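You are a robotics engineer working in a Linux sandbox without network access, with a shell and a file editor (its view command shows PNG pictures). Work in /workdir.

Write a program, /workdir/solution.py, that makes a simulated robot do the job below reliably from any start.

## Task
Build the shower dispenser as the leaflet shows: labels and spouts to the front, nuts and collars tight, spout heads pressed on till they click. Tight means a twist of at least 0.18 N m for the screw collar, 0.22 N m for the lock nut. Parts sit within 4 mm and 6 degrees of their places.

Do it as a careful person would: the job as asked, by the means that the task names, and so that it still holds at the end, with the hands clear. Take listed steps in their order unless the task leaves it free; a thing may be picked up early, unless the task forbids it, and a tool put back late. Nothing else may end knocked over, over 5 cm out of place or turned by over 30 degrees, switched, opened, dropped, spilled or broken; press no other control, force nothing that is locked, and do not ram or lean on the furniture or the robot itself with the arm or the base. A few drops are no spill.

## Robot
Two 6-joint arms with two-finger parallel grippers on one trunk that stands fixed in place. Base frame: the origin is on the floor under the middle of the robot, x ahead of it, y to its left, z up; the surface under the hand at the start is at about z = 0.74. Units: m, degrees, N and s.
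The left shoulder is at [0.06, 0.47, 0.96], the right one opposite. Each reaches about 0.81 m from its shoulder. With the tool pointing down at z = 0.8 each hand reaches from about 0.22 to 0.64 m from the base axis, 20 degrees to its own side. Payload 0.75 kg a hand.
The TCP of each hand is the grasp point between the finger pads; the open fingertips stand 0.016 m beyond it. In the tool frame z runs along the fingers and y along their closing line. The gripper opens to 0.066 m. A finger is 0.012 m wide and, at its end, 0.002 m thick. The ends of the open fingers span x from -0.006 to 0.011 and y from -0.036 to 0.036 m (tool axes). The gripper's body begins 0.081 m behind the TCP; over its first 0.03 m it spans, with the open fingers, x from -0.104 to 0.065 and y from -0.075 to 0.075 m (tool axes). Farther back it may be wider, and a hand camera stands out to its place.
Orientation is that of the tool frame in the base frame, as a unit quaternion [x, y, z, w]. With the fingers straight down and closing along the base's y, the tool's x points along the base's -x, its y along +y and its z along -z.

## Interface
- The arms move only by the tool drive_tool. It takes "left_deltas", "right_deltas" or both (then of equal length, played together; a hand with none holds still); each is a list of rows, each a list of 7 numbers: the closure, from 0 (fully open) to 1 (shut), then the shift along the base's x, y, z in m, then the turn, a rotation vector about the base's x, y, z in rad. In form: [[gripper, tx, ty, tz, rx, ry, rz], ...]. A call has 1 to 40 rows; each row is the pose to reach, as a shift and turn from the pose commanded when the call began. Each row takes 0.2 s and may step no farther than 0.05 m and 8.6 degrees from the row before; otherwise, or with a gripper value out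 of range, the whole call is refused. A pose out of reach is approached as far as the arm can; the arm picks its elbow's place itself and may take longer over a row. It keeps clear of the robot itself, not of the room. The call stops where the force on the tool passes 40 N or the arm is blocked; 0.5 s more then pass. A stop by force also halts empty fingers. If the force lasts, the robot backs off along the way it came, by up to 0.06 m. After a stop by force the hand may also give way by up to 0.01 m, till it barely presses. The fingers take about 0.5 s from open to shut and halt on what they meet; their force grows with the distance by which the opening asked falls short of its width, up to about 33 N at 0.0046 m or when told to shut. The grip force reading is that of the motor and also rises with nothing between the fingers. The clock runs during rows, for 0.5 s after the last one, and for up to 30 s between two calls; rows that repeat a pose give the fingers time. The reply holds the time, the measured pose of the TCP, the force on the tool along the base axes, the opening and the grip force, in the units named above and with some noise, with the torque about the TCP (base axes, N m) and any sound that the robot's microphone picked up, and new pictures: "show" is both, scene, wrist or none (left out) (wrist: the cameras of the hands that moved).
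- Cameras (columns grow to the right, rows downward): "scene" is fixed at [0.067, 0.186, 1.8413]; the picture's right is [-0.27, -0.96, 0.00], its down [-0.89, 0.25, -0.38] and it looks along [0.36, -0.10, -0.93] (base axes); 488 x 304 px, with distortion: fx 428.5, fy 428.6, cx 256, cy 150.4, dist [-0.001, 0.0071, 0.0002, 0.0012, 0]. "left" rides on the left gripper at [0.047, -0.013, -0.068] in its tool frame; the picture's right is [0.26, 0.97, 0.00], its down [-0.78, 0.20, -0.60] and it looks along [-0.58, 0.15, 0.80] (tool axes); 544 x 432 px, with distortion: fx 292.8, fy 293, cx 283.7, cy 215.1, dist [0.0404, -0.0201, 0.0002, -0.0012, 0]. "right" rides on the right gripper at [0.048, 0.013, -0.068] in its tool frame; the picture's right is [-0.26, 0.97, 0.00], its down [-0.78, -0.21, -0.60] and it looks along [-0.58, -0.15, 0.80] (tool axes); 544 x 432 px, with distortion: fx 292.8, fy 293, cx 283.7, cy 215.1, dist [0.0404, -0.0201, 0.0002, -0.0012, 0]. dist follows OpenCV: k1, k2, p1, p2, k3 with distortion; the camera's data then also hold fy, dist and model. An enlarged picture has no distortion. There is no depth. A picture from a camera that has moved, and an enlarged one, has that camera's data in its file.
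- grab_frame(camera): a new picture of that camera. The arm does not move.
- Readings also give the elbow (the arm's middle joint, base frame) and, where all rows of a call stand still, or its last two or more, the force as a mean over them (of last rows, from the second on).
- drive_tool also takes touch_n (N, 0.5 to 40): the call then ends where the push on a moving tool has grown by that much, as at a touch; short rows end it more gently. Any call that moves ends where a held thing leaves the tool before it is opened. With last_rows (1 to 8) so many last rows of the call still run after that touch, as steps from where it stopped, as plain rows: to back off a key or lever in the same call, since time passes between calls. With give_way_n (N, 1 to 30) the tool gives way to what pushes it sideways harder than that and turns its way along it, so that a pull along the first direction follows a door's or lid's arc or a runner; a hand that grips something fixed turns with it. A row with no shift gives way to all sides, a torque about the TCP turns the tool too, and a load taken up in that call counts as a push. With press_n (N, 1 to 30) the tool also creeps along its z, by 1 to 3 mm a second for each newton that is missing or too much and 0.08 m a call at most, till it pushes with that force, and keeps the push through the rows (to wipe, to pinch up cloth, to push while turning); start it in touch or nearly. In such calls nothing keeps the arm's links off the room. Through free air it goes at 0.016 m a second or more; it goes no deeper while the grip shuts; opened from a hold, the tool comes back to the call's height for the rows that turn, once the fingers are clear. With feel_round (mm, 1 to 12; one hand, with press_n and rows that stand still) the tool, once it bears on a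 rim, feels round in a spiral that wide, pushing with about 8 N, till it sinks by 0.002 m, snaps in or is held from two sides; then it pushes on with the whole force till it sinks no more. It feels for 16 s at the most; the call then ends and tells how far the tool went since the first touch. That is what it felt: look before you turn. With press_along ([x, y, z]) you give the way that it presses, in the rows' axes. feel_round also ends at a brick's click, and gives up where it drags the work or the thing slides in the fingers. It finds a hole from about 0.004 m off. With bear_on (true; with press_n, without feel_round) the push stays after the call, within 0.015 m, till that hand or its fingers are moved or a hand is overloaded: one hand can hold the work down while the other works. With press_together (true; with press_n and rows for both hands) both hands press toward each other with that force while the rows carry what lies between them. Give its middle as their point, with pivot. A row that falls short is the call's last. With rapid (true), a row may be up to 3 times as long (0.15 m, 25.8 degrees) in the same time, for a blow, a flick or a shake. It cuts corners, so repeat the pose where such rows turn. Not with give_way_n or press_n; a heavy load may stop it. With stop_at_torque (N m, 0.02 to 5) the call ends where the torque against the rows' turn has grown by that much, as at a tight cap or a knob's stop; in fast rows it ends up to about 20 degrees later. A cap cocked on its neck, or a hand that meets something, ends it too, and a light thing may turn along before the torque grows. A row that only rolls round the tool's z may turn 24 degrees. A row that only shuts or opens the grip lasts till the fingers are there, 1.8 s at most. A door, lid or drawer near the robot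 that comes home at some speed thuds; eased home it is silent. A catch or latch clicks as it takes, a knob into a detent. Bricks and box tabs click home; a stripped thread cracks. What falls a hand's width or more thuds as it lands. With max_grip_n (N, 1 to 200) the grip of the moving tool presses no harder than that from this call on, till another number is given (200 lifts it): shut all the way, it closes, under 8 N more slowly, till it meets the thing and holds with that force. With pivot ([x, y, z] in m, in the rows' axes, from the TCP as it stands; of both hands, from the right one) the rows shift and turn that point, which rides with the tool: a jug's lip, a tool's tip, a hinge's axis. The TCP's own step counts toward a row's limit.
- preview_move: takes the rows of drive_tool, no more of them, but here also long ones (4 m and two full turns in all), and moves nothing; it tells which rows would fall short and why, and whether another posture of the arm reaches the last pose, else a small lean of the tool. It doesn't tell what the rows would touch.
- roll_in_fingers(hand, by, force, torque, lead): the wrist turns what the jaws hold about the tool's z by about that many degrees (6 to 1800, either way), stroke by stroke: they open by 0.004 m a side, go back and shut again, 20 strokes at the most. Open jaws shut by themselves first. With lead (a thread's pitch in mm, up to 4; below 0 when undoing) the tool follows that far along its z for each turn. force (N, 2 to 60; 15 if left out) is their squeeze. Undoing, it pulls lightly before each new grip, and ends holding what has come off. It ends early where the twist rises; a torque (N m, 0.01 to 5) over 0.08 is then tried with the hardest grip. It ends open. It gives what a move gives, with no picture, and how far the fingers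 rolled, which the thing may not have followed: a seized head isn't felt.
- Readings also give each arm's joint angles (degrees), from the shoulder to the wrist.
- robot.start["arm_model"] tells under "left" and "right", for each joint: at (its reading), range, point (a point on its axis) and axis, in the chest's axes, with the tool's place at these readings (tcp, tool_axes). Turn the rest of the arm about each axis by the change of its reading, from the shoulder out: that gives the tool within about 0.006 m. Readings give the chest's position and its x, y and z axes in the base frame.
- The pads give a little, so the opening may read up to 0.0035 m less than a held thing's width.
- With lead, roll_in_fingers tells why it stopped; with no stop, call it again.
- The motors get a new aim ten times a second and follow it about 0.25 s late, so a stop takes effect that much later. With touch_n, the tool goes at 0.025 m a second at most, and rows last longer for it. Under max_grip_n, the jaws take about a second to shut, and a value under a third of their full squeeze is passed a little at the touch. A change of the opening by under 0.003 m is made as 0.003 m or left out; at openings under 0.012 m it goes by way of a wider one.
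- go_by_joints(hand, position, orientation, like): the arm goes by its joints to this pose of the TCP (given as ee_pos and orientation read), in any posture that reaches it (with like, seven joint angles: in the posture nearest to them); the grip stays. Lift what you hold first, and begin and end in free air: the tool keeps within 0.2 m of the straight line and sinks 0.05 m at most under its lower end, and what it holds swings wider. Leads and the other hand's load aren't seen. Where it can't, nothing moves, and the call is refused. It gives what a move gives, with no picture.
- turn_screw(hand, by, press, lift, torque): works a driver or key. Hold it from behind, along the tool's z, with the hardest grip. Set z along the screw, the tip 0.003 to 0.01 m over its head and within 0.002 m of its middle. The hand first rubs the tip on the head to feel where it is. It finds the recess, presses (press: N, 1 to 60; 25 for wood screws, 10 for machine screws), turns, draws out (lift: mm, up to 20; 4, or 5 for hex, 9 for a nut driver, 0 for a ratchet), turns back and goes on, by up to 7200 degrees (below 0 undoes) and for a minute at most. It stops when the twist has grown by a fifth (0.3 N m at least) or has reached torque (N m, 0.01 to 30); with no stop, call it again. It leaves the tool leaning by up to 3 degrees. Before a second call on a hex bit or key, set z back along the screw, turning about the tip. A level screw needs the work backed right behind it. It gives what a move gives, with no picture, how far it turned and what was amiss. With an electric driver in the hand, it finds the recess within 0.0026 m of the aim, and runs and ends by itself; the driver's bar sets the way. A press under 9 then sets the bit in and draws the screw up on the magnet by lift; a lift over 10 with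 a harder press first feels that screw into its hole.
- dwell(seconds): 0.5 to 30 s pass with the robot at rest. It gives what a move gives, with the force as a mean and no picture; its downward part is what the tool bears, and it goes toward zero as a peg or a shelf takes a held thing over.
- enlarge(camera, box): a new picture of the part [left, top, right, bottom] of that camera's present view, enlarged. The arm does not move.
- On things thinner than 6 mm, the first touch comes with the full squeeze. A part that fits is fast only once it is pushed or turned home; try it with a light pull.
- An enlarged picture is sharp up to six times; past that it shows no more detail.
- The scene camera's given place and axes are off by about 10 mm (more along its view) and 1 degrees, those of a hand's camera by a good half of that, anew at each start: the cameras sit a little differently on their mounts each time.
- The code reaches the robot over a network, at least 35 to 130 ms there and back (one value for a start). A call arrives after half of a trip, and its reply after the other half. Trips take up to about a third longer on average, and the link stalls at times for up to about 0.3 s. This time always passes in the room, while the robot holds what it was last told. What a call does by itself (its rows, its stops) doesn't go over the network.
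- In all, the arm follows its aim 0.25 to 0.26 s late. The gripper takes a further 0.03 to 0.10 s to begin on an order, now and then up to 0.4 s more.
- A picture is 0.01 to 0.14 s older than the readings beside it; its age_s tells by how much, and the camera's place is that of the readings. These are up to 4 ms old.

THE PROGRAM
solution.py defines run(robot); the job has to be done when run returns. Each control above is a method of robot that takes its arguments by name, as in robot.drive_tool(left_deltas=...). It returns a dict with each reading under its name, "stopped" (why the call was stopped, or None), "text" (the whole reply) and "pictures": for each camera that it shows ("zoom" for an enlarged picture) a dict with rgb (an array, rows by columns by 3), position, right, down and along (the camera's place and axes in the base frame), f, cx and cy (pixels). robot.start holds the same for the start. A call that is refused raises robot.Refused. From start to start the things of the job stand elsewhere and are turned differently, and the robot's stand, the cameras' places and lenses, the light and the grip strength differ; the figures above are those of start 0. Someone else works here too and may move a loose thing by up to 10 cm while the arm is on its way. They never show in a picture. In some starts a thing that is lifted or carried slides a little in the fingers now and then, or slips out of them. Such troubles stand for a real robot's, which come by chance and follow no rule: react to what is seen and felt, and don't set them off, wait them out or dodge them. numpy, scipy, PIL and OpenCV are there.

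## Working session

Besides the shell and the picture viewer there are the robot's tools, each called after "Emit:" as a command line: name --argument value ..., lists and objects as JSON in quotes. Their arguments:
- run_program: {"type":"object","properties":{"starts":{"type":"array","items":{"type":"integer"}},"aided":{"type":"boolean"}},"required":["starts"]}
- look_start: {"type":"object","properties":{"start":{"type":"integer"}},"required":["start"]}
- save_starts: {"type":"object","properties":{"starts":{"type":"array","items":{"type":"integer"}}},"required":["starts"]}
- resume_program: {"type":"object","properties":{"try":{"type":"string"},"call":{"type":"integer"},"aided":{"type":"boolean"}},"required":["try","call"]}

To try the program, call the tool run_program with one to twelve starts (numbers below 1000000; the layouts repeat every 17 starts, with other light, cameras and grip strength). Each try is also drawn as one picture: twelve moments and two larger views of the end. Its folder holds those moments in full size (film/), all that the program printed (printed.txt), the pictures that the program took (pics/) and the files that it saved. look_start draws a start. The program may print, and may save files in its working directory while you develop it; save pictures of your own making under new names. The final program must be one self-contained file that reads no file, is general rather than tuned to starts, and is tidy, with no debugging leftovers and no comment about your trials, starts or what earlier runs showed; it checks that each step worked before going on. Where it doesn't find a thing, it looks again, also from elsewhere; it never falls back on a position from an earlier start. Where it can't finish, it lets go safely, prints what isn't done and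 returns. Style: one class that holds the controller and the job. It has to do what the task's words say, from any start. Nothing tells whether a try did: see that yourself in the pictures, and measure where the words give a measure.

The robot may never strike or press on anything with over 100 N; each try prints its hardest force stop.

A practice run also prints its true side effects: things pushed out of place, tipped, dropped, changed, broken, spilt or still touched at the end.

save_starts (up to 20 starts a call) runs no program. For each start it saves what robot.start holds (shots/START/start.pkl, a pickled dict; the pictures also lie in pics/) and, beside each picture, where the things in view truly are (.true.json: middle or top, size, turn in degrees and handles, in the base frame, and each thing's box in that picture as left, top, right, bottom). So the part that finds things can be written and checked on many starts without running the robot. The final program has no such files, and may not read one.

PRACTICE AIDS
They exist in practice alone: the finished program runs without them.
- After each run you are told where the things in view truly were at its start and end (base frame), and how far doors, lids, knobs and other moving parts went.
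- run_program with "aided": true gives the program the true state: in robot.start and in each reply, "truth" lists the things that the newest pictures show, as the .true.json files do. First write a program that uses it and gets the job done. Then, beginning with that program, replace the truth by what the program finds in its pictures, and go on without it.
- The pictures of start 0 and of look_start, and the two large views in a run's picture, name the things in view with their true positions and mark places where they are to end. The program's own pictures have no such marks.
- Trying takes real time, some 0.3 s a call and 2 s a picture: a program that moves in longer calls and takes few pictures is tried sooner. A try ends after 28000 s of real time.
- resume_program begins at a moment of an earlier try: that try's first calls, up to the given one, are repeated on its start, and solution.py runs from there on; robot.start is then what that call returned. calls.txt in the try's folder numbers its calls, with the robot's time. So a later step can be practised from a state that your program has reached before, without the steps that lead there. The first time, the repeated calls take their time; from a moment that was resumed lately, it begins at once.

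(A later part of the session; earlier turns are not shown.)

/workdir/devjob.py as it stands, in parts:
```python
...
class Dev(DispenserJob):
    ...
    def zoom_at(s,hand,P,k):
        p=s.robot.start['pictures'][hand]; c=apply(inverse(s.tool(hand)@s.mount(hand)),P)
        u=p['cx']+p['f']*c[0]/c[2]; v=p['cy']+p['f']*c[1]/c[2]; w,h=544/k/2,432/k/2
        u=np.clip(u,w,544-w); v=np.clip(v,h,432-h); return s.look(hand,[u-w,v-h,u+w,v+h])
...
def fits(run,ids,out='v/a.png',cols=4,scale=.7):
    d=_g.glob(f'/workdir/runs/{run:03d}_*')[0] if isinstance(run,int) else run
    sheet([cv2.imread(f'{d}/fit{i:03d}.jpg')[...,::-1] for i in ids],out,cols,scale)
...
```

View /workdir/v/a.png

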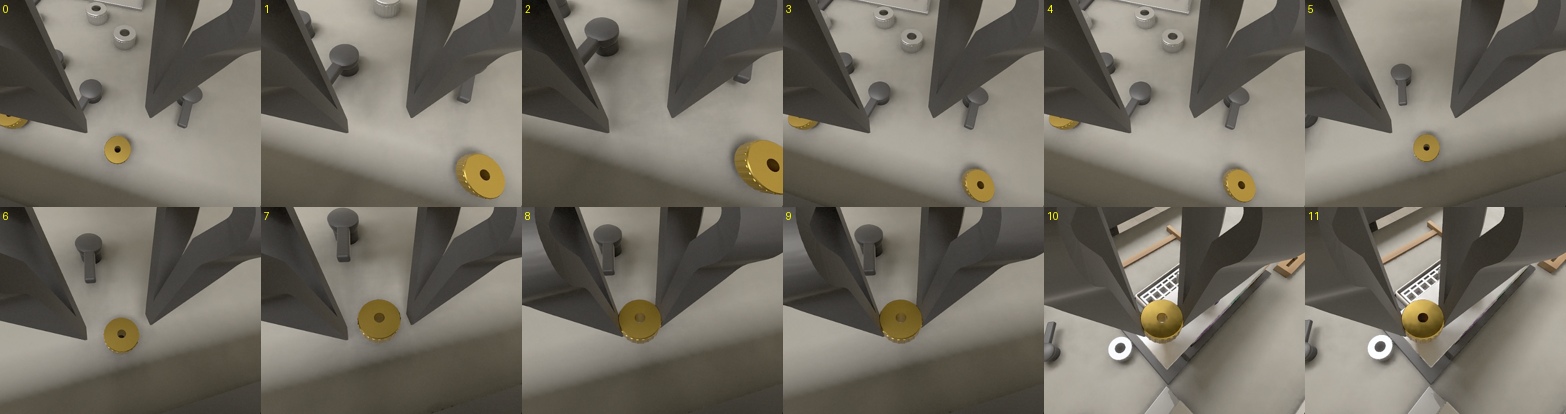

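```bash
cd /workdir; sed -i "s/p=s.robot.start\['pictures'\]\[hand\];/p=dict(cx=283.7,cy=215.1,f=292.8);/" devjob.py
```

```text
(no output)
```

Emit:
resume_program --try "runs/015_start0" --call 351

```text
start 0: the program ran to its end; ended at 612 s after 71 calls; force stops 0; side effects: none; picture: runs/017_start0/film.png
truly, at the start (base frame, m): shampoo flask middle [0.588, 0.272, 0.805], turned -104.0 degrees; shampoo sign middle [0.489, 0.234, 0.761], turned -92.0 degrees; pump insert middle [0.506, -0.152, 0.824], turned -86.0 degrees; conditioner flask middle [0.513, 0.137, 0.805], turned -35.0 degrees; conditioner sign middle [0.495, 0.374, 0.761], turned -92.0 degrees; pump insert middle [0.51, -0.212, 0.824], turned -86.0 degrees; body wash flask middle [0.433, 0.513, 0.805], turned -67.0 degrees; body wash sign middle [0.492, 0.304, 0.761], turned -92.0 degrees; pump insert middle [0.514, -0.271, 0.824], turned -86.0 degrees; locking yoke middle [0.251, 0.011, 0.754], turned -93.0 degrees; drip pan middle [0.34, 0.317, 0.749], turned -92.0 degrees; drip grid middle [0.226, 0.327, 0.754], turned -77.0 degrees; screw collar middle [0.391, -0.139, 0.749], turned -87.0 degrees; spout head middle [0.311, -0.209, 0.751], turned -127.0 degrees; screw collar middle [0.4, -0.295, 0.749], turned -59.0 degrees; spout head middle [0.278, -0.281, 0.751], turned -98.0 degrees
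truly, at the end (base frame, m): shampoo flask middle [0.438, 0.102, 0.811], turned -89.0 degrees; shampoo sign middle [0.396, 0.101, 0.779], turned -90.0 degrees; pump insert middle [0.506, -0.152, 0.824], turned -86.0 degrees; conditioner flask middle [0.438, 0.029, 0.811], turned -90.0 degrees; conditioner sign middle [0.397, 0.029, 0.779], turned -90.0 degrees; pump insert middle [0.51, -0.212, 0.824], turned -86.0 degrees; body wash flask middle [0.438, -0.042, 0.811], turned -92.0 degrees; body wash sign middle [0.396, -0.042, 0.779], turned -89.0 degrees; pump insert middle [0.514, -0.271, 0.824], turned -86.0 degrees; locking yoke middle [0.437, 0.031, 0.854], turned -90.0 degrees; drip pan middle [0.359, 0.03, 0.755], turned 90.0 degrees; drip grid middle [0.361, 0.03, 0.764], turned 90.0 degrees; screw collar middle [0.391, -0.139, 0.749], turned -87.0 degrees; spout head middle [0.311, -0.209, 0.751], turned -127.0 degrees; screw collar middle [0.4, -0.295, 0.749], turned -59.0 degrees; spout head middle [0.278, -0.281, 0.751], turned -98.0 degrees
```

```bash
cd /workdir; cut -c1-150 runs/017_start0/log.txt | grep -E "turn -|TEXT" | sed 's/  */ /g' | head -70; python -c "
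exec(open('/workdir/devjob.py').read())
fits(17,[41,42,43,45,47,49,51,53],scale=.7)"
```

```text
360 turn -30 miss [-0.06 0.06 1.24 -0.07 0.18 -0.01] F [-4.7, -6.4, 1.0] M [-0.07, 0.03, 0.14] w 0.0246 9.6 None
361 turn -30 miss [-0.38 -0.08 1.04 -0.09 0.99 -0.05] F [-13.0, -13.4, 0.5] M [-0.01, -0.16, 0.16] w 0.0246 9.4 None
362 turn -30 miss [-0.11 -0.16 1.03 -0.53 1.2 -0.03] F [-13.5, -14.2, 0.5] M [0.02, -0.13, 0.13] w 0.0246 9.5 None
371 turn -30 miss [-0.2 0.07 0.92 0.18 0.51 0.02] F [-9.6, -11.2, -0.8] M [0.02, -0.15, 0.16] w 0.0246 9.4 None
372 turn -30 miss [-0.41 0.11 1. -0.09 1.12 -0.01] F [-12.8, -13.4, 0.7] M [0.04, -0.14, 0.15] w 0.0246 9.5 None
373 turn -30 miss [-0.41 -0.01 0.74 -0.26 1.47 0.29] F [-15.4, -15.1, 0.1] M [0.04, -0.12, 0.11] w 0.0246 9.8 None
384 turn -30 miss [ 1.34 0.03 1.67 -0.14 0.5 0.09] F [-9.2, -10.6, -0.5] M [0.14, -0.15, 0.17] w 0.0244 17.3 None
385 turn -30 miss [ 1. 0.07 1.54 -0.23 0.75 0.39] F [-13.2, -13.0, -0.4] M [0.07, -0.11, 0.17] w 0.0244 18.2 None
386 turn -30 miss [ 1.08 -0.11 1.55 -0.75 0.6 0.09] F [-6.7, -7.5, 0.4] M [-0.03, 0.0, 0.14] w 0.0244 17.9 None
395 turn -30 miss [-0.57 -0.12 1.41 -0.1 0.36 0.26] F [-10.1, -11.4, 0.4] M [-0.03, -0.01, 0.16] w 0.0244 19.3 None
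396 turn -30 miss [-0.5 0.02 1.27 -0.41 0.59 0.08] F [-9.0, -9.5, -0.1] M [0.04, 0.06, 0.15] w 0.0244 19.5 None
397 turn -30 miss [-0.71 -0.14 0.98 -0.45 1.27 0.14] F [-13.9, -14.0, 0.7] M [0.02, -0.18, 0.11] w 0.0244 19.3 None
405 turn -30 miss [-0.39 -0.1 1.24 -0.38 0.44 0.48] F [-8.5, -10.0, 1.1] M [0.07, -0.07, 0.17] w 0.0241 32.6 None
406 turn -30 miss [-0.45 0.1 1.14 -0.16 0.73 0.07] F [-12.0, -13.1, 0.9] M [-0.03, -0.13, 0.11] w 0.0241 33.1 None
407 turn -30 miss [-0.62 -0.02 1.29 -0.34 1.13 0.32] F [-12.8, -14.5, -0.1] M [0.05, -0.09, 0.13] w 0.0241 32.8 None
416 turn -30 miss [ 0.54 0. -0.26 -0.2 0.22 0.19] F [-9.7, -9.8, 0.0] M [0.2, -0.13, 0.2] w 0.0241 33.3 None
417 turn -30 miss [ 0.43 0.09 -0.41 -0.41 0.63 0.07] F [-8.4, -8.9, -0.1] M [0.11, -0.03, 0.18] w 0.0241 32.6 None
418 turn -30 miss [ 0.43 -0.05 -0.47 -0.77 0.39 0.45] F [-10.5, -10.9, 0.1] M [0.16, -0.08, 0.14] w 0.0241 33.1 None
```

View /workdir/v/a.png

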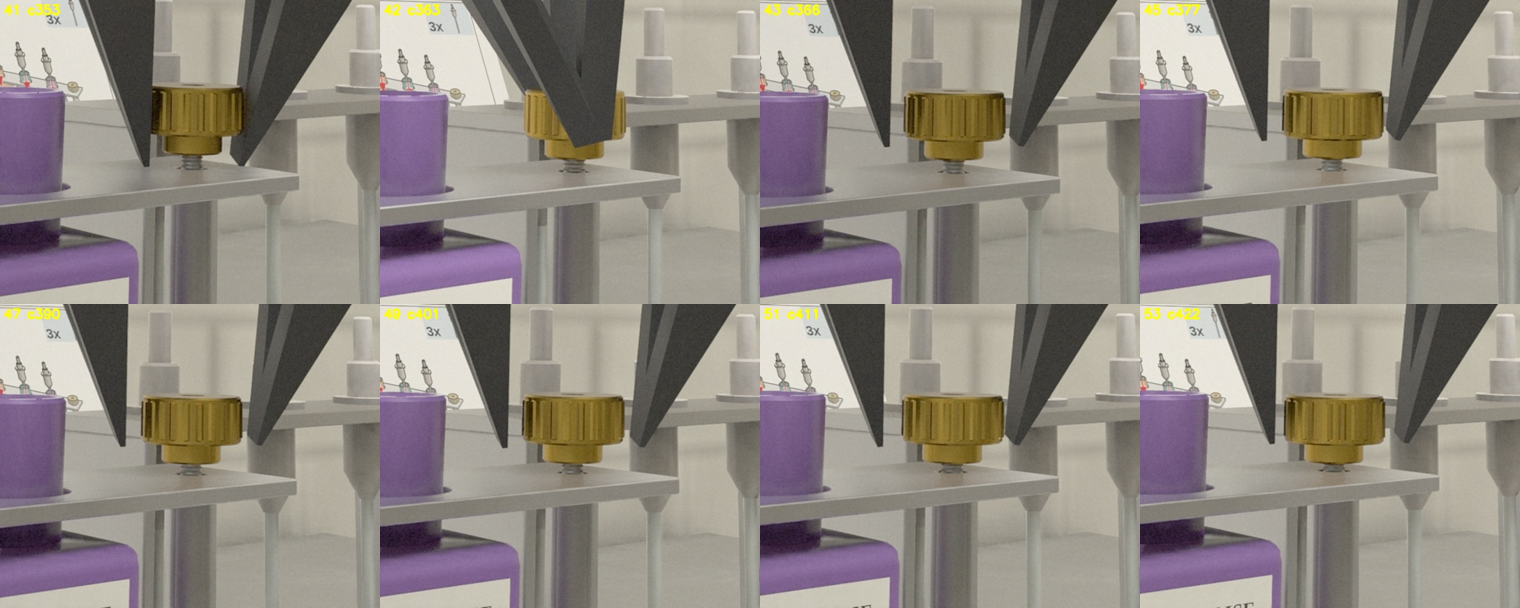

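```bash
cd /workdir; ls; wc -l src/*; cat src/a_geo.py src/b_shape.py src/c_view.py
```

```text
__pycache__
cal0.pkl
cal3.pkl
cal4.pkl
dev.py
devjob.py
dump.py
dump2.py
exp.py
kin.py
ld.py
lib.py
lib0.py
m1.py
m10.py
m11.pkl
m11.py
m12.py
m13.py
m14.py
m15.py
m16.py
m2.py
m3.py
m4.py
m5.py
m6.py
m7.py
m8.pkl
m8.py
m9.pkl
m9.py
mont.py
mount0.pkl
old
pics
runs
shots
solution.py
src
start0
t1.py
t10.py
t11.py
t12.py
t2.py
t3.py
t4.py
t5.py
t6.py
t7.py
t8.py
t9.py
v
   99 src/a_geo.py
  106 src/b_shape.py
  152 src/c_view.py
   50 src/d_finger.py
   99 src/e_arm.py
  141 src/f_parts.py
   70 src/f_room.py
   34 src/g_find.py
  207 src/h_ctrl.py
  183 src/i_move.py
  107 src/j_work.py
 1248 total
"""Build the shower dispenser of the leaflet with two soft arms and their hand cameras."""

import itertools
from types import SimpleNamespace

import cv2
import numpy as np

MM = 1e-3
DEG = np.pi / 180
UP = np.array([0.0, 0.0, 1.0])
TABLE = 0.74
HANDS = ("left", "right")
FULL_OPENING = 0.066


# ---------------------------------------------------------------- rigid motions

def turn(vector):
    return cv2.Rodrigues(np.asarray(vector, float))[0]


def turn_y(angle):
    c, s = np.cos(angle), np.sin(angle)
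    return np.array([[c, 0, s], [0, 1, 0], [-s, 0, c]])


def turn_z(angle):
    c, s = np.cos(angle), np.sin(angle)
    return np.array([[c, -s, 0], [s, c, 0], [0, 0, 1]])


def rotvec(matrix):
    sine = np.array([matrix[2, 1] - matrix[1, 2], matrix[0, 2] - matrix[2, 0], matrix[1, 0] - matrix[0, 1]]) / 2
    angle = np.arctan2(norm(sine), (np.trace(matrix[:3, :3]) - 1) / 2)
    if angle > 3:
        return cv2.Rodrigues(np.ascontiguousarray(matrix[:3, :3]))[0].ravel()
    return sine / np.sinc(angle / np.pi)


def frame(place=(0, 0, 0), axes=None):
    pose = np.eye(4)
    pose[:3, 3] = place
    if axes is not None:
        pose[:3, :3] = axes
    return pose


def flat(x, y, yaw=0.0, z=TABLE):
    return frame((x, y, z), turn_z(yaw))


def inverse(pose):
    return frame(-pose[:3, :3].T @ pose[:3, 3], pose[:3, :3].T)


def apply(pose, points):
    return np.asarray(points) @ pose[:3, :3].T + pose[:3, 3]


def nudge(six):
    """The small motion of a shift and a rotation vector."""
    return frame(six[:3], turn(six[3:]))


def gap(first, second):
    """The motion from one pose to another, in the first one's axes."""
    step = inverse(first) @ second
    return np.r_[step[:3, 3], rotvec(step)]


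def carry_over(pose):
    """The matrix that takes a small motion in this pose's frame into the frame that the pose is given in."""
    axes = pose[:3, :3]
    return np.block([[axes, np.cross(pose[:3, 3], axes.T).T], [np.zeros((3, 3)), axes]])


def shifted(pose, shift):
    return frame(pose[:3, 3] + shift, pose[:3, :3])


def yaw_of(pose):
    return np.arctan2(pose[1, 0], pose[0, 0])


def tilt_of(pose):
    return np.arccos(np.clip(pose[2, 2], -1, 1))


def wrap(angle, period=2 * np.pi):
    return (angle + period / 2) % period - period / 2


def unit(vectors):
    return vectors / (np.linalg.norm(vectors, axis=-1, keepdims=True) + 1e-12)


def norm(vector):
    return float(np.linalg.norm(vector))
# ---------------------------------------------------------------- shapes
# A shape is a list of pieces in millimetres: edges that a body shows and solids that hide edges.

def line(start, end):
    return [("line", start, end)]


def rect(x0, x1, y0, y1, z, corner=0.0):
    return ([("line", (x, y0 + corner, z), (x, y1 - corner, z)) for x in (x0, x1)]
            + [("line", (x0 + corner, y, z), (x1 - corner, y, z)) for y in (y0, y1)])


def ring(radius, z, x=0.0, y=0.0):
    return [("ring", x, y, radius, z)]


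def flank(radius, z0, z1, x=0.0, y=0.0):
    """The two outlines of an upright cylinder; where they lie depends on the eye."""
    return [("flank", x, y, radius, z0, z1)]


def box(x0, x1, y0, y1, z0, z1):
    return [("box", min(x0, x1), min(y0, y1), z0, max(x0, x1), max(y0, y1), z1)]


def rod(radius, z0, z1, x=0.0, y=0.0):
    return [("rod", x, y, radius, z0, z1)]


def drum(radius, z0, z1, x=0.0, y=0.0):
    return ring(radius, z0, x, y) + ring(radius, z1, x, y) + flank(radius, z0, z1, x, y) + rod(radius, z0, z1, x, y)


def steps_along(length, spacing):
    count = max(2, round(length / spacing))
    return (np.arange(count) + 0.5) / count


def sample_shape(pieces, spacing):
    """Points along the shape's edges with their directions, and its solids, in metres."""
    points, ways, flanks = [np.zeros((0, 3))], [np.zeros((0, 3))], [np.zeros((0, 5))]
    for form, *sizes in pieces:
        if form == "line":
            run = np.subtract(sizes[1], sizes[0])
            steps = steps_along(norm(run), spacing)[:, None]
            points.append(sizes[0] + steps * run)
            ways.append(np.ones_like(steps) * unit(run))
        elif form == "ring":
            x, y, radius, z = sizes
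            angle = 2 * np.pi * steps_along(max(2 * np.pi * radius, 8 * spacing), spacing)
            c, s = np.cos(angle), np.sin(angle)
            points.append(np.c_[x + radius * c, y + radius * s, z + 0 * c])
            ways.append(np.c_[-s, c, 0 * c])
        elif form == "flank":
            x, y, radius, z0, z1 = sizes
            flanks.append([(x, y, z0 + step * (z1 - z0), radius, side / MM)
                           for step in steps_along(z1 - z0, spacing) for side in (-1, 1)])
    boxes, rods = ([piece[1:] for piece in pieces if piece[0] == form] for form in ("box", "rod"))
    bounds = boxes + [(x - radius, y - radius, z0, x + radius, y + radius, z1) for x, y, radius, z0, z1 in rods]
    corners = np.concatenate(points + [np.reshape(bounds, (-1, 3))]) * MM
    return SimpleNamespace(points=np.concatenate(points) * MM, ways=np.concatenate(ways) * spacing * MM,
                           flanks=np.concatenate(flanks) * MM, spacing=spacing * MM,
                           boxes=np.reshape(boxes, (-1, 2, 3)) * MM, rods=np.reshape(rods, (-1, 5)) * MM,
                           low=corners.min(0), high=corners.max(0))


def shape_edges(shape, eye):
    """All edge points and directions for an eye at this place in the shape's frame."""
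    middles, radii, sides = shape.flanks[:, :3], shape.flanks[:, 3], shape.flanks[:, 4]
    out = eye[:2] - middles[:, :2]
    angle = np.arctan2(out[:, 1], out[:, 0]) + sides * np.arccos(radii / np.maximum(np.hypot(*out.T), radii))
    outline = middles + np.c_[radii * np.cos(angle), radii * np.sin(angle), 0 * angle]
    return np.r_[shape.points, outline], np.r_[shape.ways, np.ones_like(outline) * UP * shape.spacing]


def hidden_by(shape, points, eye, grow=-0.3 * MM):
    """Which points the shape's solids hide from the eye."""
    rays = eye - points
    rays[np.abs(rays) < 1e-9] = 1e-9
    hidden = np.zeros(len(points), bool)
    for low, high in shape.boxes:
        a, b = (low - grow - points) / rays, (high + grow - points) / rays
        enter, leave = np.minimum(a, b).max(1), np.maximum(a, b).min(1)
        hidden |= (enter < leave) & (leave > 0) & (enter < 1)
    square = (rays[:, :2] ** 2).sum(1)
    for x, y, radius, z0, z1 in shape.rods:
        off = points[:, :2] - (x, y)
        nearest = -(off * rays[:, :2]).sum(1) / square
        half = nearest ** 2 - ((off ** 2).sum(1) - (radius + grow) ** 2) / square
        root = np.sqrt(np.maximum(half, 0))
        a, b = (z0 - grow - points[:, 2]) / rays[:, 2], (z1 + grow - points[:, 2]) / rays[:, 2]
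        enter = np.maximum(nearest - root, np.minimum(a, b))
        leave = np.minimum(nearest + root, np.maximum(a, b))
        hidden |= (half > 0) & (enter < leave) & (leave > 0) & (enter < 1)
    return hidden


def visible_edges(shape, pose, eye, others=()):
    """The edges of a shape at this pose that neither it nor the other (shape, pose) pairs hide."""
    own_eye = apply(inverse(pose), eye)
    points, ways = shape_edges(shape, own_eye)
    keep = ~hidden_by(shape, points, own_eye)
    for other, other_pose in others:
        back = inverse(other_pose)
        keep &= ~hidden_by(other, apply(back @ pose, points), apply(back, eye), grow=1.0 * MM)
    return points[keep], ways[keep]
# ---------------------------------------------------------------- pictures and edge fitting

def make_view(picture, hand, joints, opening):
    """One picture of a hand camera, with the readings taken beside it."""
    rgb = picture["rgb"]
    return SimpleNamespace(
        hand=hand, joints=joints, opening=opening, rgb=rgb, size=np.array(rgb.shape[1::-1]),
        focal=np.array([picture["f"], picture.get("fy", picture["f"])]),
        middle=np.array([picture["cx"], picture["cy"]]), lens=np.array(picture.get("dist", np.zeros(5)), float),
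        free=np.ones(rgb.shape[:2], np.uint8), camera=None, blurred={})


def project(view, points):
    """Pixels of points given in the camera's frame."""
    xy = np.clip(points[..., :2] / np.maximum(points[..., 2:], 1e-4), -1.6, 1.6)
    k1, k2, p1, p2 = view.lens[:4]
    x, y = xy[..., 0], xy[..., 1]
    r2 = np.minimum(x * x + y * y, 1.8)
    scale = 1 + k1 * r2 + k2 * r2 * r2
    bent = np.stack([x * scale + 2 * p1 * x * y + p2 * (r2 + 2 * x * x),
                     y * scale + 2 * p2 * x * y + p1 * (r2 + 2 * y * y)], -1)
    return bent * view.focal + view.middle


def pixels_of(view, points):
    return project(view, apply(inverse(view.camera), points))


def on_level(view, pixels, height):
    """Where the pixels' rays meet a level plane."""
    pixels, eye = np.asarray(pixels, float), view.camera[:3, 3]
    rays = np.concatenate([(pixels - view.middle) / view.focal, np.ones_like(pixels[..., :1])], -1)
    for _ in range(3):
        rays[..., :2] += (pixels - project(view, rays)) / view.focal
    rays = rays @ view.camera[:3, :3].T
    return eye + rays * ((height - eye[2]) / np.minimum(rays[..., 2:], -1e-3))


def shows(view, pixels, margin=3):
    inside = ((pixels >= margin) & (pixels < view.size - 1 - margin)).all(-1)
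    at = np.clip(pixels, 0, view.size - 1).astype(int)
    return inside & (view.free[at[..., 1], at[..., 0]] > 0)


def colours(view, pixels, blur=0.7):
    if blur not in view.blurred:
        view.blurred[blur] = cv2.GaussianBlur(view.rgb.astype(np.float32), (0, 0), blur)
    rows = pixels.reshape(-1, pixels.shape[-2], 2).astype(np.float32)
    found = cv2.remap(view.blurred[blur], rows, None, cv2.INTER_LINEAR, borderMode=cv2.BORDER_REPLICATE)
    return found.reshape(*pixels.shape[:-1], 3)


def edge_peaks(view, pixels, ways, normals, reach):
    """Where edges cross each normal within reach: offsets in pixels and strengths from 0 to 1."""
    step = 1.0 if reach > 10 else 0.5
    across = np.arange(-reach - 3, reach + 3.1, step)
    length = np.clip(np.linalg.norm(ways, axis=1), 2, 14)[:, None, None, None]
    along = np.linspace(-0.5, 0.5, 7)[None, :, None, None] * length * unit(ways)[:, None, None]
    centres = pixels[:, None] + across[None, :, None] * normals[:, None]
    band = colours(view, centres[:, None] + along).mean(1)
    span = round(1 / step)
    slope = np.zeros_like(band)
    slope[:, span:-span] = band[:, 2 * span:] - band[:, :-2 * span]
    grey = slope.mean(2)
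    size = np.sqrt(grey ** 2 + 0.7 * (slope - grey[..., None]).var(2))
    level = cv2.blur(band.mean(2), (8 * span + 1, 1))
    contrast = size / (1.5 + 0.035 * level)
    left, here, right = size[:, :-2], size[:, 1:-1], size[:, 2:]
    peak = (here >= left) & (here > right) & shows(view, centres[:, 1:-1], 1)
    strength = np.where(peak, contrast[:, 1:-1] ** 2 / (1 + contrast[:, 1:-1] ** 2), 0)
    strength *= 0.7 + 0.3 * np.tanh(contrast[:, 1:-1] / 5)
    offset = across[1:-1] + step * np.clip(0.5 * (left - right) / (left - 2 * here + right - 1e-6), -0.5, 0.5)
    best = np.argsort(-strength, 1)[:, :3 + reach // 5]
    return np.take_along_axis(offset, best, 1), np.take_along_axis(strength, best, 1)


def gather_edges(sights, values, covariance, least_reach):
    """Edge peaks beside every visible model edge, and how the edges move with the values.

    A sight is a view with a function that takes the values and gives the visible edge points and
    their directions in the model's frame, and one that gives the model's pose in the camera.
    """
    slopes, offsets, strengths = [], [], []
    tiny = 1e-5
    for view, edges, place in sights:
        points, ways = edges(values)
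        pose = place(values)
        local = apply(pose, points)
        pixels = project(view, local)
        keep = shows(view, pixels) & (local[:, 2] > 0.015)
        if keep.sum() < 3:
            continue
        points, ways, pixels = points[keep], ways[keep], pixels[keep]
        runs = project(view, apply(pose, points + ways / 2)) - project(view, apply(pose, points - ways / 2))
        normals = unit(runs[:, ::-1] * (1, -1))
        slope = np.stack([((project(view, apply(place(values + tiny * way), points)) - pixels) * normals).sum(1)
                          for way in np.eye(len(values))], 1) / tiny
        spread = np.sqrt(np.einsum("ij,jk,ik->i", slope, covariance, slope))
        reach = int(np.clip(2.8 * np.percentile(spread, 90), least_reach, 70))
        offset, strength = edge_peaks(view, pixels, runs, normals, reach)
        pad = ((0, 0), (0, 17 - offset.shape[1]))
        slopes.append(slope)
        offsets.append(np.pad(offset, pad))
        strengths.append(np.pad(strength, pad))
    if not slopes:
        return None
    offsets, strengths = np.concatenate(offsets), np.concatenate(strengths)
    used = max(1, int((strengths > 0).any(0).sum()))
    return np.concatenate(slopes), offsets[:, :used].astype(np.float32), strengths[:, :used].astype(np.float32)


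def settle(slopes, offsets, strengths, steps, pull, prior, width):
    """Move each guess to the edge peaks within about width pixels; gives the guesses and their scores."""
    for _ in range(3):
        miss = offsets[None] - (steps @ slopes.T).astype(np.float32)[..., None]
        vote = strengths[None] / (1 + (miss / width) ** 2) ** 2
        best = vote.argmax(2)[..., None]
        vote, miss = np.take_along_axis(vote, best, 2)[..., 0], np.take_along_axis(miss, best, 2)[..., 0]
        weight = vote / (2 * width ** 2)
        information = (slopes.T[None] * weight[:, None]) @ slopes
        push = (weight * miss) @ slopes - (steps - pull) @ prior
        steps = steps + np.linalg.solve(information + prior, push[..., None])[..., 0]
    scores = vote.sum(1) - 0.5 * np.einsum("ij,jk,ik->i", steps - pull, prior, steps - pull)
    return steps, scores, information, vote


def fit_edges(sights, covariance, guesses=60):
    """The values, zero beforehand with this covariance, that lay the model's edges on the pictures'."""
    covariance = np.asarray(covariance, float)
    if covariance.ndim == 1:
        covariance = np.diag(covariance ** 2)
    prior, size = np.linalg.inv(covariance), len(covariance)
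    values = np.zeros(size)
    found = gather_edges(sights, values, covariance, 5)
    if found is None:
        return SimpleNamespace(values=values, information=prior * 0, share=0.0, count=0)
    few = [part[::max(1, len(part) // 250)] for part in found]
    spread = np.sqrt(np.einsum("ij,jk,ik->i", few[0], covariance, few[0])).mean()
    steps = np.random.default_rng(0).multivariate_normal(values, 1.3 * covariance, guesses)
    steps[0] = 0
    width = np.clip(spread / 3, 1.5, 6)
    for share in (1, 0.6, 0.35):
        steps, scores, _, _ = settle(*few, steps, values, prior, max(1.5, share * width))
        steps = steps[np.argsort(-scores)[:max(1, len(steps) // 3)]]
    values = steps[0]
    for width in (2.0, 1.0):
        found = gather_edges(sights, values, covariance * 0, 6)
        if found is None:
            return SimpleNamespace(values=values, information=prior * 0, share=0.0, count=0)
        step, _, information, vote = settle(*found, np.zeros((1, size)), -values, prior, width)
        values = values + step[0]
    return SimpleNamespace(values=values, information=information[0], share=float(vote.mean()), count=vote.shape[1])
```

```bash
cd /workdir; cat src/d_finger.py src/e_arm.py src/f_parts.py
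```

```text
# ---------------------------------------------------------------- the fingers, as a hand camera sees them

FINGER_EDGES = (((8.0, 0.0, 16.0), (0.5, 0.0, 16.0)),
                ((-1.4, 0.2, 13.4), (-19.1, 5.1, -35.6)),
                ((9.8, 3.3, 13.4), (17.7, 20.1, -25.6)))
FINGER_BLADE = ((9.5, 0, 16), (9.5, 2.3, 16), (-0.5, 0, 16), (-0.5, 2, 16), (20.5, 5.5, -39), (20.5, 25.8, -39),
                (-20.4, 5.5, -39), (-20.4, 22, -39))
FINGER_ROOT = ((20, 5.4, -37), (20, 26, -37), (26, 6, -42), (26, 27, -42), (30.5, 7, -50), (30.5, 27, -50),
               (31, 8, -64), (31, 27, -64), (-20.4, 5.5, -39), (-29, 8, -64), (-29, 27, -64))


def both_fingers(points, opening):
    points = np.array(points, float) * MM + (0, opening / 2, 0)
    return points, points * (1, -1, 1)


def finger_edges(opening):
    shape = sample_shape([("line", *(ends / MM)) for edge in FINGER_EDGES for ends in both_fingers(edge, opening)], 1.6)
    return shape.points, shape.ways


def mask_fingers(view, mount):
    view.free[:] = 1
    for part in (FINGER_BLADE, FINGER_ROOT):
        for points in both_fingers(part, view.opening):
            local = apply(inverse(mount), points)
            pixels = local[:, :2] / np.maximum(local[:, 2:], 2 * MM) * view.focal + view.middle
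            cv2.fillConvexPoly(view.free, cv2.convexHull(pixels.astype(np.int32)), 0)
    margin = 2 * int(2 + view.focal[0] / 200) + 1
    view.free = cv2.erode(view.free, np.ones((margin, margin), np.uint8))


def find_mount(views, given):
    """The camera's true pose on its gripper, from the fingers' outlines."""
    shifts = np.array(list(itertools.product(np.arange(-18, 18.1, 1.5), repeat=3))) * MM
    shifts = shifts[np.linalg.norm(shifts, axis=1) < 22 * MM]
    scores = np.zeros(len(shifts))
    for view in views:
        view.free[:] = 1
        points, ways = (part[::4] for part in finger_edges(view.opening))
        local = apply(inverse(given), points)[None] - shifts[:, None]
        pixels = project(view, local)
        normals = unit((project(view, local + ways @ given[:3, :3]) - pixels)[..., ::-1] * (1, -1))
        one, other = (colours(view, pixels + side * normals, 2.0).mean(-1) for side in (-5, 5))
        scores += (np.minimum(abs(one - other) / (one + other + 10), 0.35) * shows(view, pixels)).mean(1)
    rough = given @ frame(shifts[scores.argmax()])
    fit = fit_edges([(view, lambda values, view=view: finger_edges(view.opening),
                      lambda values: inverse(rough @ nudge(values))) for view in views],
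                    [2.5 * MM] * 3 + [0.35 * DEG] * 3)
    return rough @ nudge(fit.values), fit.share
# ---------------------------------------------------------------- the arms

UPPER_ARM, FOREARM, ELBOW_OFFSET, TOOL_LENGTH = 0.3, 0.3, 0.05955, 0.1997
SIDE = {"left": 1, "right": -1}
JOINT_LOW = np.array([-170, -100, 16, -170, -100, -170]) * DEG
JOINT_HIGH = np.array([170, 66, 172, 170, 121, 170]) * DEG
JOINT_PLAY = np.array([0.27, 0.7, 0.4, 0.15, 0.15, 0.15]) * DEG
JOINT_SAG = np.array([0, 0.75, 0.35, 0, 0, 0]) * DEG
LEARNING = np.array([0.6, 0.6, 0.6, 0.25, 0.25, 0.25])
ERROR_SPREAD = np.r_[[3 * DEG] * 6, np.array([0.01, 0.2, 0.3, 0.7, 0.7, 0.01]) * DEG, [0.4 * MM] * 3, [0.3 * DEG] * 3]


def shoulder_of(hand):
    return np.array([0.06, SIDE[hand] * 0.47, 0.96])


def chain(hand, joints):
    """The elbow, the wrist, the tool's pose and the six joint axes."""
    s = -SIDE[hand]
    upper = turn_z(s * joints[0]) @ turn_y(joints[1])
    fore = upper @ turn_y(joints[2])
    rolled = fore @ turn_z(s * joints[3])
    tool = rolled @ turn_y(joints[4]) @ turn_z(s * joints[5])
    elbow = shoulder_of(hand) + upper @ (ELBOW_OFFSET, 0, UPPER_ARM)
    wrist = elbow + FOREARM * fore[:, 2]
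    axes = np.array([s * UP, upper[:, 1], upper[:, 1], s * fore[:, 2], rolled[:, 1], s * tool[:, 2]])
    return elbow, wrist, frame(wrist + TOOL_LENGTH * tool[:, 2], tool), axes


def forward(hand, joints):
    return chain(hand, joints)[2]


def backward(hand, pose, like=None):
    """The joint angles for a pose, elbow up; None where the wrist cannot get there."""
    s = -SIDE[hand]
    wrist = pose[:3, 3] - TOOL_LENGTH * pose[:3, 2] - shoulder_of(hand)
    upper, lean = np.hypot(UPPER_ARM, ELBOW_OFFSET), np.arctan2(ELBOW_OFFSET, UPPER_ARM)
    cosine = (wrist @ wrist - upper ** 2 - FOREARM ** 2) / (2 * upper * FOREARM)
    if abs(cosine) > 1:
        return None
    bend, azimuth = np.arccos(cosine), np.arctan2(wrist[1], wrist[0])
    lift = (np.arctan2(np.hypot(*wrist[:2]), wrist[2])
            - np.arctan2(FOREARM * np.sin(bend), upper + FOREARM * np.cos(bend)))
    rest = (turn_z(azimuth) @ turn_y(lift + bend)).T @ pose[:3, :3]
    joints = np.array([s * azimuth, lift - lean, bend + lean, s * np.arctan2(rest[1, 2], rest[0, 2]),
                       np.arccos(np.clip(rest[2, 2], -1, 1)), s * np.arctan2(rest[2, 1], -rest[2, 0])])
    if like is not None:
        joints[5] = like[5] + wrap(joints[5] - like[5])
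    return joints


def jacobian(hand, joints, point=None):
    """How a point on the tool shifts and turns with each joint, in the base's axes."""
    elbow, wrist, tool, axes = chain(hand, joints)
    pivots = np.array([shoulder_of(hand)] * 2 + [elbow] + [wrist] * 3)
    return np.r_[np.cross(axes, (tool[:3, 3] if point is None else point) - pivots).T, axes.T]


def weight_torques(hand, joints):
    """Roughly what the arm's own weight asks of each joint, in N m."""
    elbow, wrist, tool, axes = chain(hand, joints)
    pivots = np.array([shoulder_of(hand)] * 2 + [elbow] + [wrist] * 3)
    levers = 0.9 * (apply(tool, (-0.012, 0, -0.115)) - pivots)
    levers[:3] += 0.8 * ((elbow + wrist) / 2 - pivots[:3])
    levers[:2] += 0.8 * (elbow - pivots[:2]) / 2
    return 9.81 * (levers[:, 0] * axes[:, 1] - levers[:, 1] * axes[:, 0])


def joint_errors(hand, joints, errors):
    """How far the true joints stand from their readings: fixed offsets and bending under weight."""
    return errors[:6] + errors[6:12] * weight_torques(hand, joints)


def within_limits(joints):
    return joints is not None and bool(np.all((joints > JOINT_LOW) & (joints < JOINT_HIGH))) and joints[4] > 12 * DEG


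def read_joints(reply, hand):
    """The six joint angles, refined by the tool's place, which is read more finely."""
    angles = np.array(reply[hand + "_joint angles"]) * DEG
    joints = np.r_[angles[:2], angles[3:]]
    slopes = np.r_[jacobian(hand, joints)[:3] / (0.1 * MM), np.eye(6) / (0.03 * DEG)]
    misses = np.r_[reply[hand + "_ee_pos"] - forward(hand, joints)[:3, 3], np.zeros(6)] / (0.1 * MM)
    return joints + np.linalg.lstsq(slopes, misses, rcond=None)[0]


def tool_axes(yaw=0.0, lean=0.0, toward=0.0):
    """The tool pointing down, turned by yaw, then leaned so that its tip swings toward an azimuth."""
    return turn(lean * np.array([np.sin(toward), -np.cos(toward), 0])) @ turn_z(yaw) @ np.diag([-1.0, 1, -1])


def joint_path(hand, start, end, step=0.034, count=1):
    """Joint angles along the way from start to end, near enough to each other to be rows."""
    poses = [forward(hand, start + (end - start) * share) for share in np.linspace(0, 1, 9)]
    gaps = np.array([gap(*pair) for pair in zip(poses, poses[1:])])
    shift, swing = (8 * np.linalg.norm(part, axis=1).max() for part in (gaps[:, :3], gaps[:, 3:]))
    count = int(np.ceil(max(count, shift / step, swing / (3.2 * step))))
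    return [start + (end - start) * (index + 1) / count for index in range(count)]
# ---------------------------------------------------------------- the parts, in millimetres
# Every part stands on z = 0 with its front toward -x.

POCKETS = (72, 0, -72)
POSTS = (132, -132)
PRODUCTS = ("shampoo", "conditioner", "body wash")


def base_pieces():
    pieces = rect(-112, 38, -152, 152, 6) + rect(-112, 38, -152, 152, 0.5) + box(-112, 38, -152, 152, 0, 6)
    pieces += rect(-50, 34, -110, 110, 36) + box(-50, -25, -110, 110, 0, 36) + box(25, 34, -110, 110, 0, 36)
    pieces += rect(-104.5, -55.7, -101.5, 101.5, 12) + rect(-104.5, -55.7, -101.5, 101.5, 6)
    pieces += box(-111, -104.5, -109.5, 109.5, 0, 12) + box(-55.7, -50, -109.5, 109.5, 0, 12)
    for s in (-1, 1):
        pieces += line((-111, s * 109.5, 12), (-50, s * 109.5, 12)) + box(-111, -50, s * 101.5, s * 109.5, 0, 12)
        pieces += box(-25, 25, s * 25, s * 47, 0, 36) + box(-25, 25, s * 97, s * 110, 0, 36)
        pieces += ring(3.5, 7.5, -95.2, s * 135) + ring(3.5, 7.5, -45.2, s * 135)
        pieces += drum(6.9, 6, 112.3, 0, s * 132) + drum(2.6, 112.3, 125.3, 0, s * 132)
    for y in POCKETS:
        pieces += rect(-24.9, 24.9, y - 24.9, y + 24.9, 36) + rect(-24.9, 24.9, y - 24.9, y + 24.9, 6.5)
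        pieces += rect(-45, -39, y - 21.4, y + 21.4, 36)
    return pieces


def pan_pieces():
    pieces = rect(-23, 23, -100, 100, 18, 4) + rect(-20.5, 20.5, -97.5, 97.5, 18, 3) + rect(-23, 23, -100, 100, 0.5, 4)
    for s in (-1, 1):
        pieces += box(s * 20.5, s * 23, -100, 100, 0, 18) + box(-23, 23, s * 97.5, s * 100, 0, 18)
    return pieces + box(-23, 23, -100, 100, 0, 2)


def grid_pieces():
    pieces = rect(-17.5, 17.5, -94, 94, 10) + box(-17.5, 17.5, -94, 94, 0, 10)
    pieces += rect(-2, 2, -19, 19, 28) + box(-2, 2, -19, 19, 0, 28)
    for s in (-1, 1):
        pieces += line((0, s * 19, 11), (0, s * 19, 27))
        for y in np.arange(-5, 6) * 15.4:
            pieces += line((-6, y + s * 1.95, 10), (6, y + s * 1.95, 10))
    return pieces


def sign_pieces():
    pieces = rect(-2.4, 2.4, -20.5, 20.5, 34) + rect(-2.4, 2.4, -20.5, 20.5, 0) + box(-2.4, 2.4, -20.5, 20.5, 0, 34)
    for x, y in itertools.product((-2.4, 2.4), (-20.5, 20.5)):
        pieces += line((x, y, 0), (x, y, 34))
    return pieces


def flask_pieces():
    pieces = ring(12.8, 131) + ring(9.5, 131) + flank(12.8, 105, 131) + rod(12.8, 0, 131)
    pieces += rect(-23.8, 23.8, -23.8, 23.8, 1, 5) + rect(-21.7, 21.7, -21.7, 21.7, 102, 4)
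    pieces += box(-24, 24, -19, 19, 0, 101) + box(-19, 19, -24, 24, 0, 101)
    for x, y in itertools.product((-19, 19), repeat=2):
        pieces += flank(5, 3, 99, x, y) + rod(5, 0, 101, x, y)
    return pieces


def yoke_pieces():
    pieces = rect(-24, 24, -148, 148, 4, 3) + box(-24, 24, -148, 148, 0, 4)
    for y in POCKETS:
        pieces += ring(15.1, 4, 0, y)
    return pieces + ring(4, 4, 0, POSTS[0]) + ring(4, 4, 0, POSTS[1])


def nut_pieces():
    return ring(13.2, 17.5) + ring(3.3, 17.5) + flank(13.7, 7, 16) + rod(13.7, 6, 17) + rod(7, 0, 6)


def pump_pieces():
    pieces = drum(4, 134.5, 152) + drum(7, 121.5, 134.5) + drum(12.9, 118.6, 121.5)
    return pieces + flank(8, 100, 118) + rod(8, 90, 118) + flank(2.4, 1, 70) + rod(2.4, 0, 90)


def collar_pieces():
    return ring(16.5, 18.3) + ring(7.6, 18.3) + flank(17, 1, 16) + ring(17, 0.3) + rod(17, 0, 17.5)


def head_pieces():
    pieces = ring(13.5, 19) + rod(13.5, 15, 19) + ring(11.4, 0.3) + flank(11.4, 0, 9) + rod(11.4, 0, 19)
    for y, z in itertools.product((-4.85, 4.85), (13.4, 18.6)):
        pieces += line((-14, y, z), (-46, y, z))
    return pieces + line((-46, -4, 18.6), (-46, 4, 18.6)) + box(-46, 0, -4.85, 4.85, 13.4, 18.6)


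def grip(point, width, azimuths=range(0, 360, 15), depth=9, cost=0.0):
    """A way to hold a part: a point of it that goes round with the tool's azimuth, and its place on the pads."""
    return SimpleNamespace(point=np.array(point) * MM, width=width * MM, azimuths=azimuths, cost=cost,
                           pads=np.array([3, 0, depth]) * MM)


def kind(name, pieces, spacing, period, grips):
    """A sort of part; period is the turn, in degrees, after which it looks and fits the same."""
    return SimpleNamespace(name=name, shape=sample_shape(pieces, spacing), period=period, grips=grips)


ACROSS, ALONG = (90, 270), (0, 180)
BASE = sample_shape(base_pieces(), 4)
PAN = kind("drip pan", pan_pieces(), 4, 180, [grip((0, y, 15), 2.5, ACROSS, depth=10) for y in (-21.75, 21.75)])
GRID = kind("drip grid", grid_pieces(), 3, 180, [grip((0, 0, 22), 4, ACROSS)])
SIGN = kind("sign", sign_pieces(), 1.5, 180, [grip((0, 0, 26), 4.8, ACROSS), grip((0, 0, 26), 41, ALONG, cost=0.5)])
FLASK = kind("flask", flask_pieces(), 3, 360, [grip((0, 0, 119), 25.6)])
YOKE = kind("locking yoke", yoke_pieces(), 4, 180, [grip((0, 0, 2), 48, ACROSS, depth=11)])
NUT = kind("lock nut", nut_pieces(), 1.5, 15, [grip((0, 0, 12), 27.4)])
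PUMP = kind("pump insert", pump_pieces(), 1.5, 15, [grip((0, 0, 131), 14, depth=11)])
COLLAR = kind("screw collar", collar_pieces(), 1.5, 15, [grip((0, 0, 12), 34)])
HEAD = kind("spout head", head_pieces(), 1.5, 360, [grip((0, 0, 15), 27)])
SIGN_RACK = sample_shape(box(-15.5, 15.5, -112, 112, 0, 14), 4)
PUMP_RACK = sample_shape(box(-24, 24, -90, 90, 123, 126.6) + box(-30, 30, -90, 90, 0, 6)
                         + box(-24, 24, -90, -84, 0, 126) + box(-24, 24, 84, 90, 0, 126), 4)
YOKE_RESTS = sample_shape(box(-34, 34, -120, -85, 0, 12) + box(-34, 34, 85, 120, 0, 12), 4)
TABLE_TOP = sample_shape(box(-500, 1500, -1500, 1500, -100, 0), 4)
LEAFLET = sample_shape(box(0, 200, -280, 280, 0, 330), 4)
PLATFORM = sample_shape(box(-200, 170, -620, 620, 30, 93) + rod(60, 0, 900) + rod(90, 93, 270, 60, 470)
                        + rod(90, 93, 270, 60, -470), 4)


def thing(name, shape, pose, sort=None):
    """Something in the room; a part also has a sort, and a depth to which it stands in something."""
    return SimpleNamespace(name=name, shape=shape, pose=pose, sort=sort, depth=0.0, home=False)


def berth(pose, depth=0.0):
    """A place for a part, which it enters from above by this depth."""
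    return SimpleNamespace(pose=pose, depth=depth)


def grasp_pose(way, azimuth, lean):
    """The tool's pose in the part's frame; a lean above zero puts the camera on the lower side."""
    axes = tool_axes(azimuth * DEG, lean * DEG, azimuth * DEG)
    return frame(turn_z(azimuth * DEG) @ way.point - axes @ way.pads, axes)


def gape(way, slack):
    """The opening that leaves this slack beside a grip."""
    return float(np.clip(way.width + 2 * slack, 0.014, FULL_OPENING))


LEANS = (-40, -25, -12, 0, 10, 20, 30, 40, 50, 60, 70)
WIDE_SLACK, NARROW_SLACK = 8 * MM, 4 * MM
HOVER, STAND_OFF = 12 * MM, 70 * MM
RELAY_COST = 5
```

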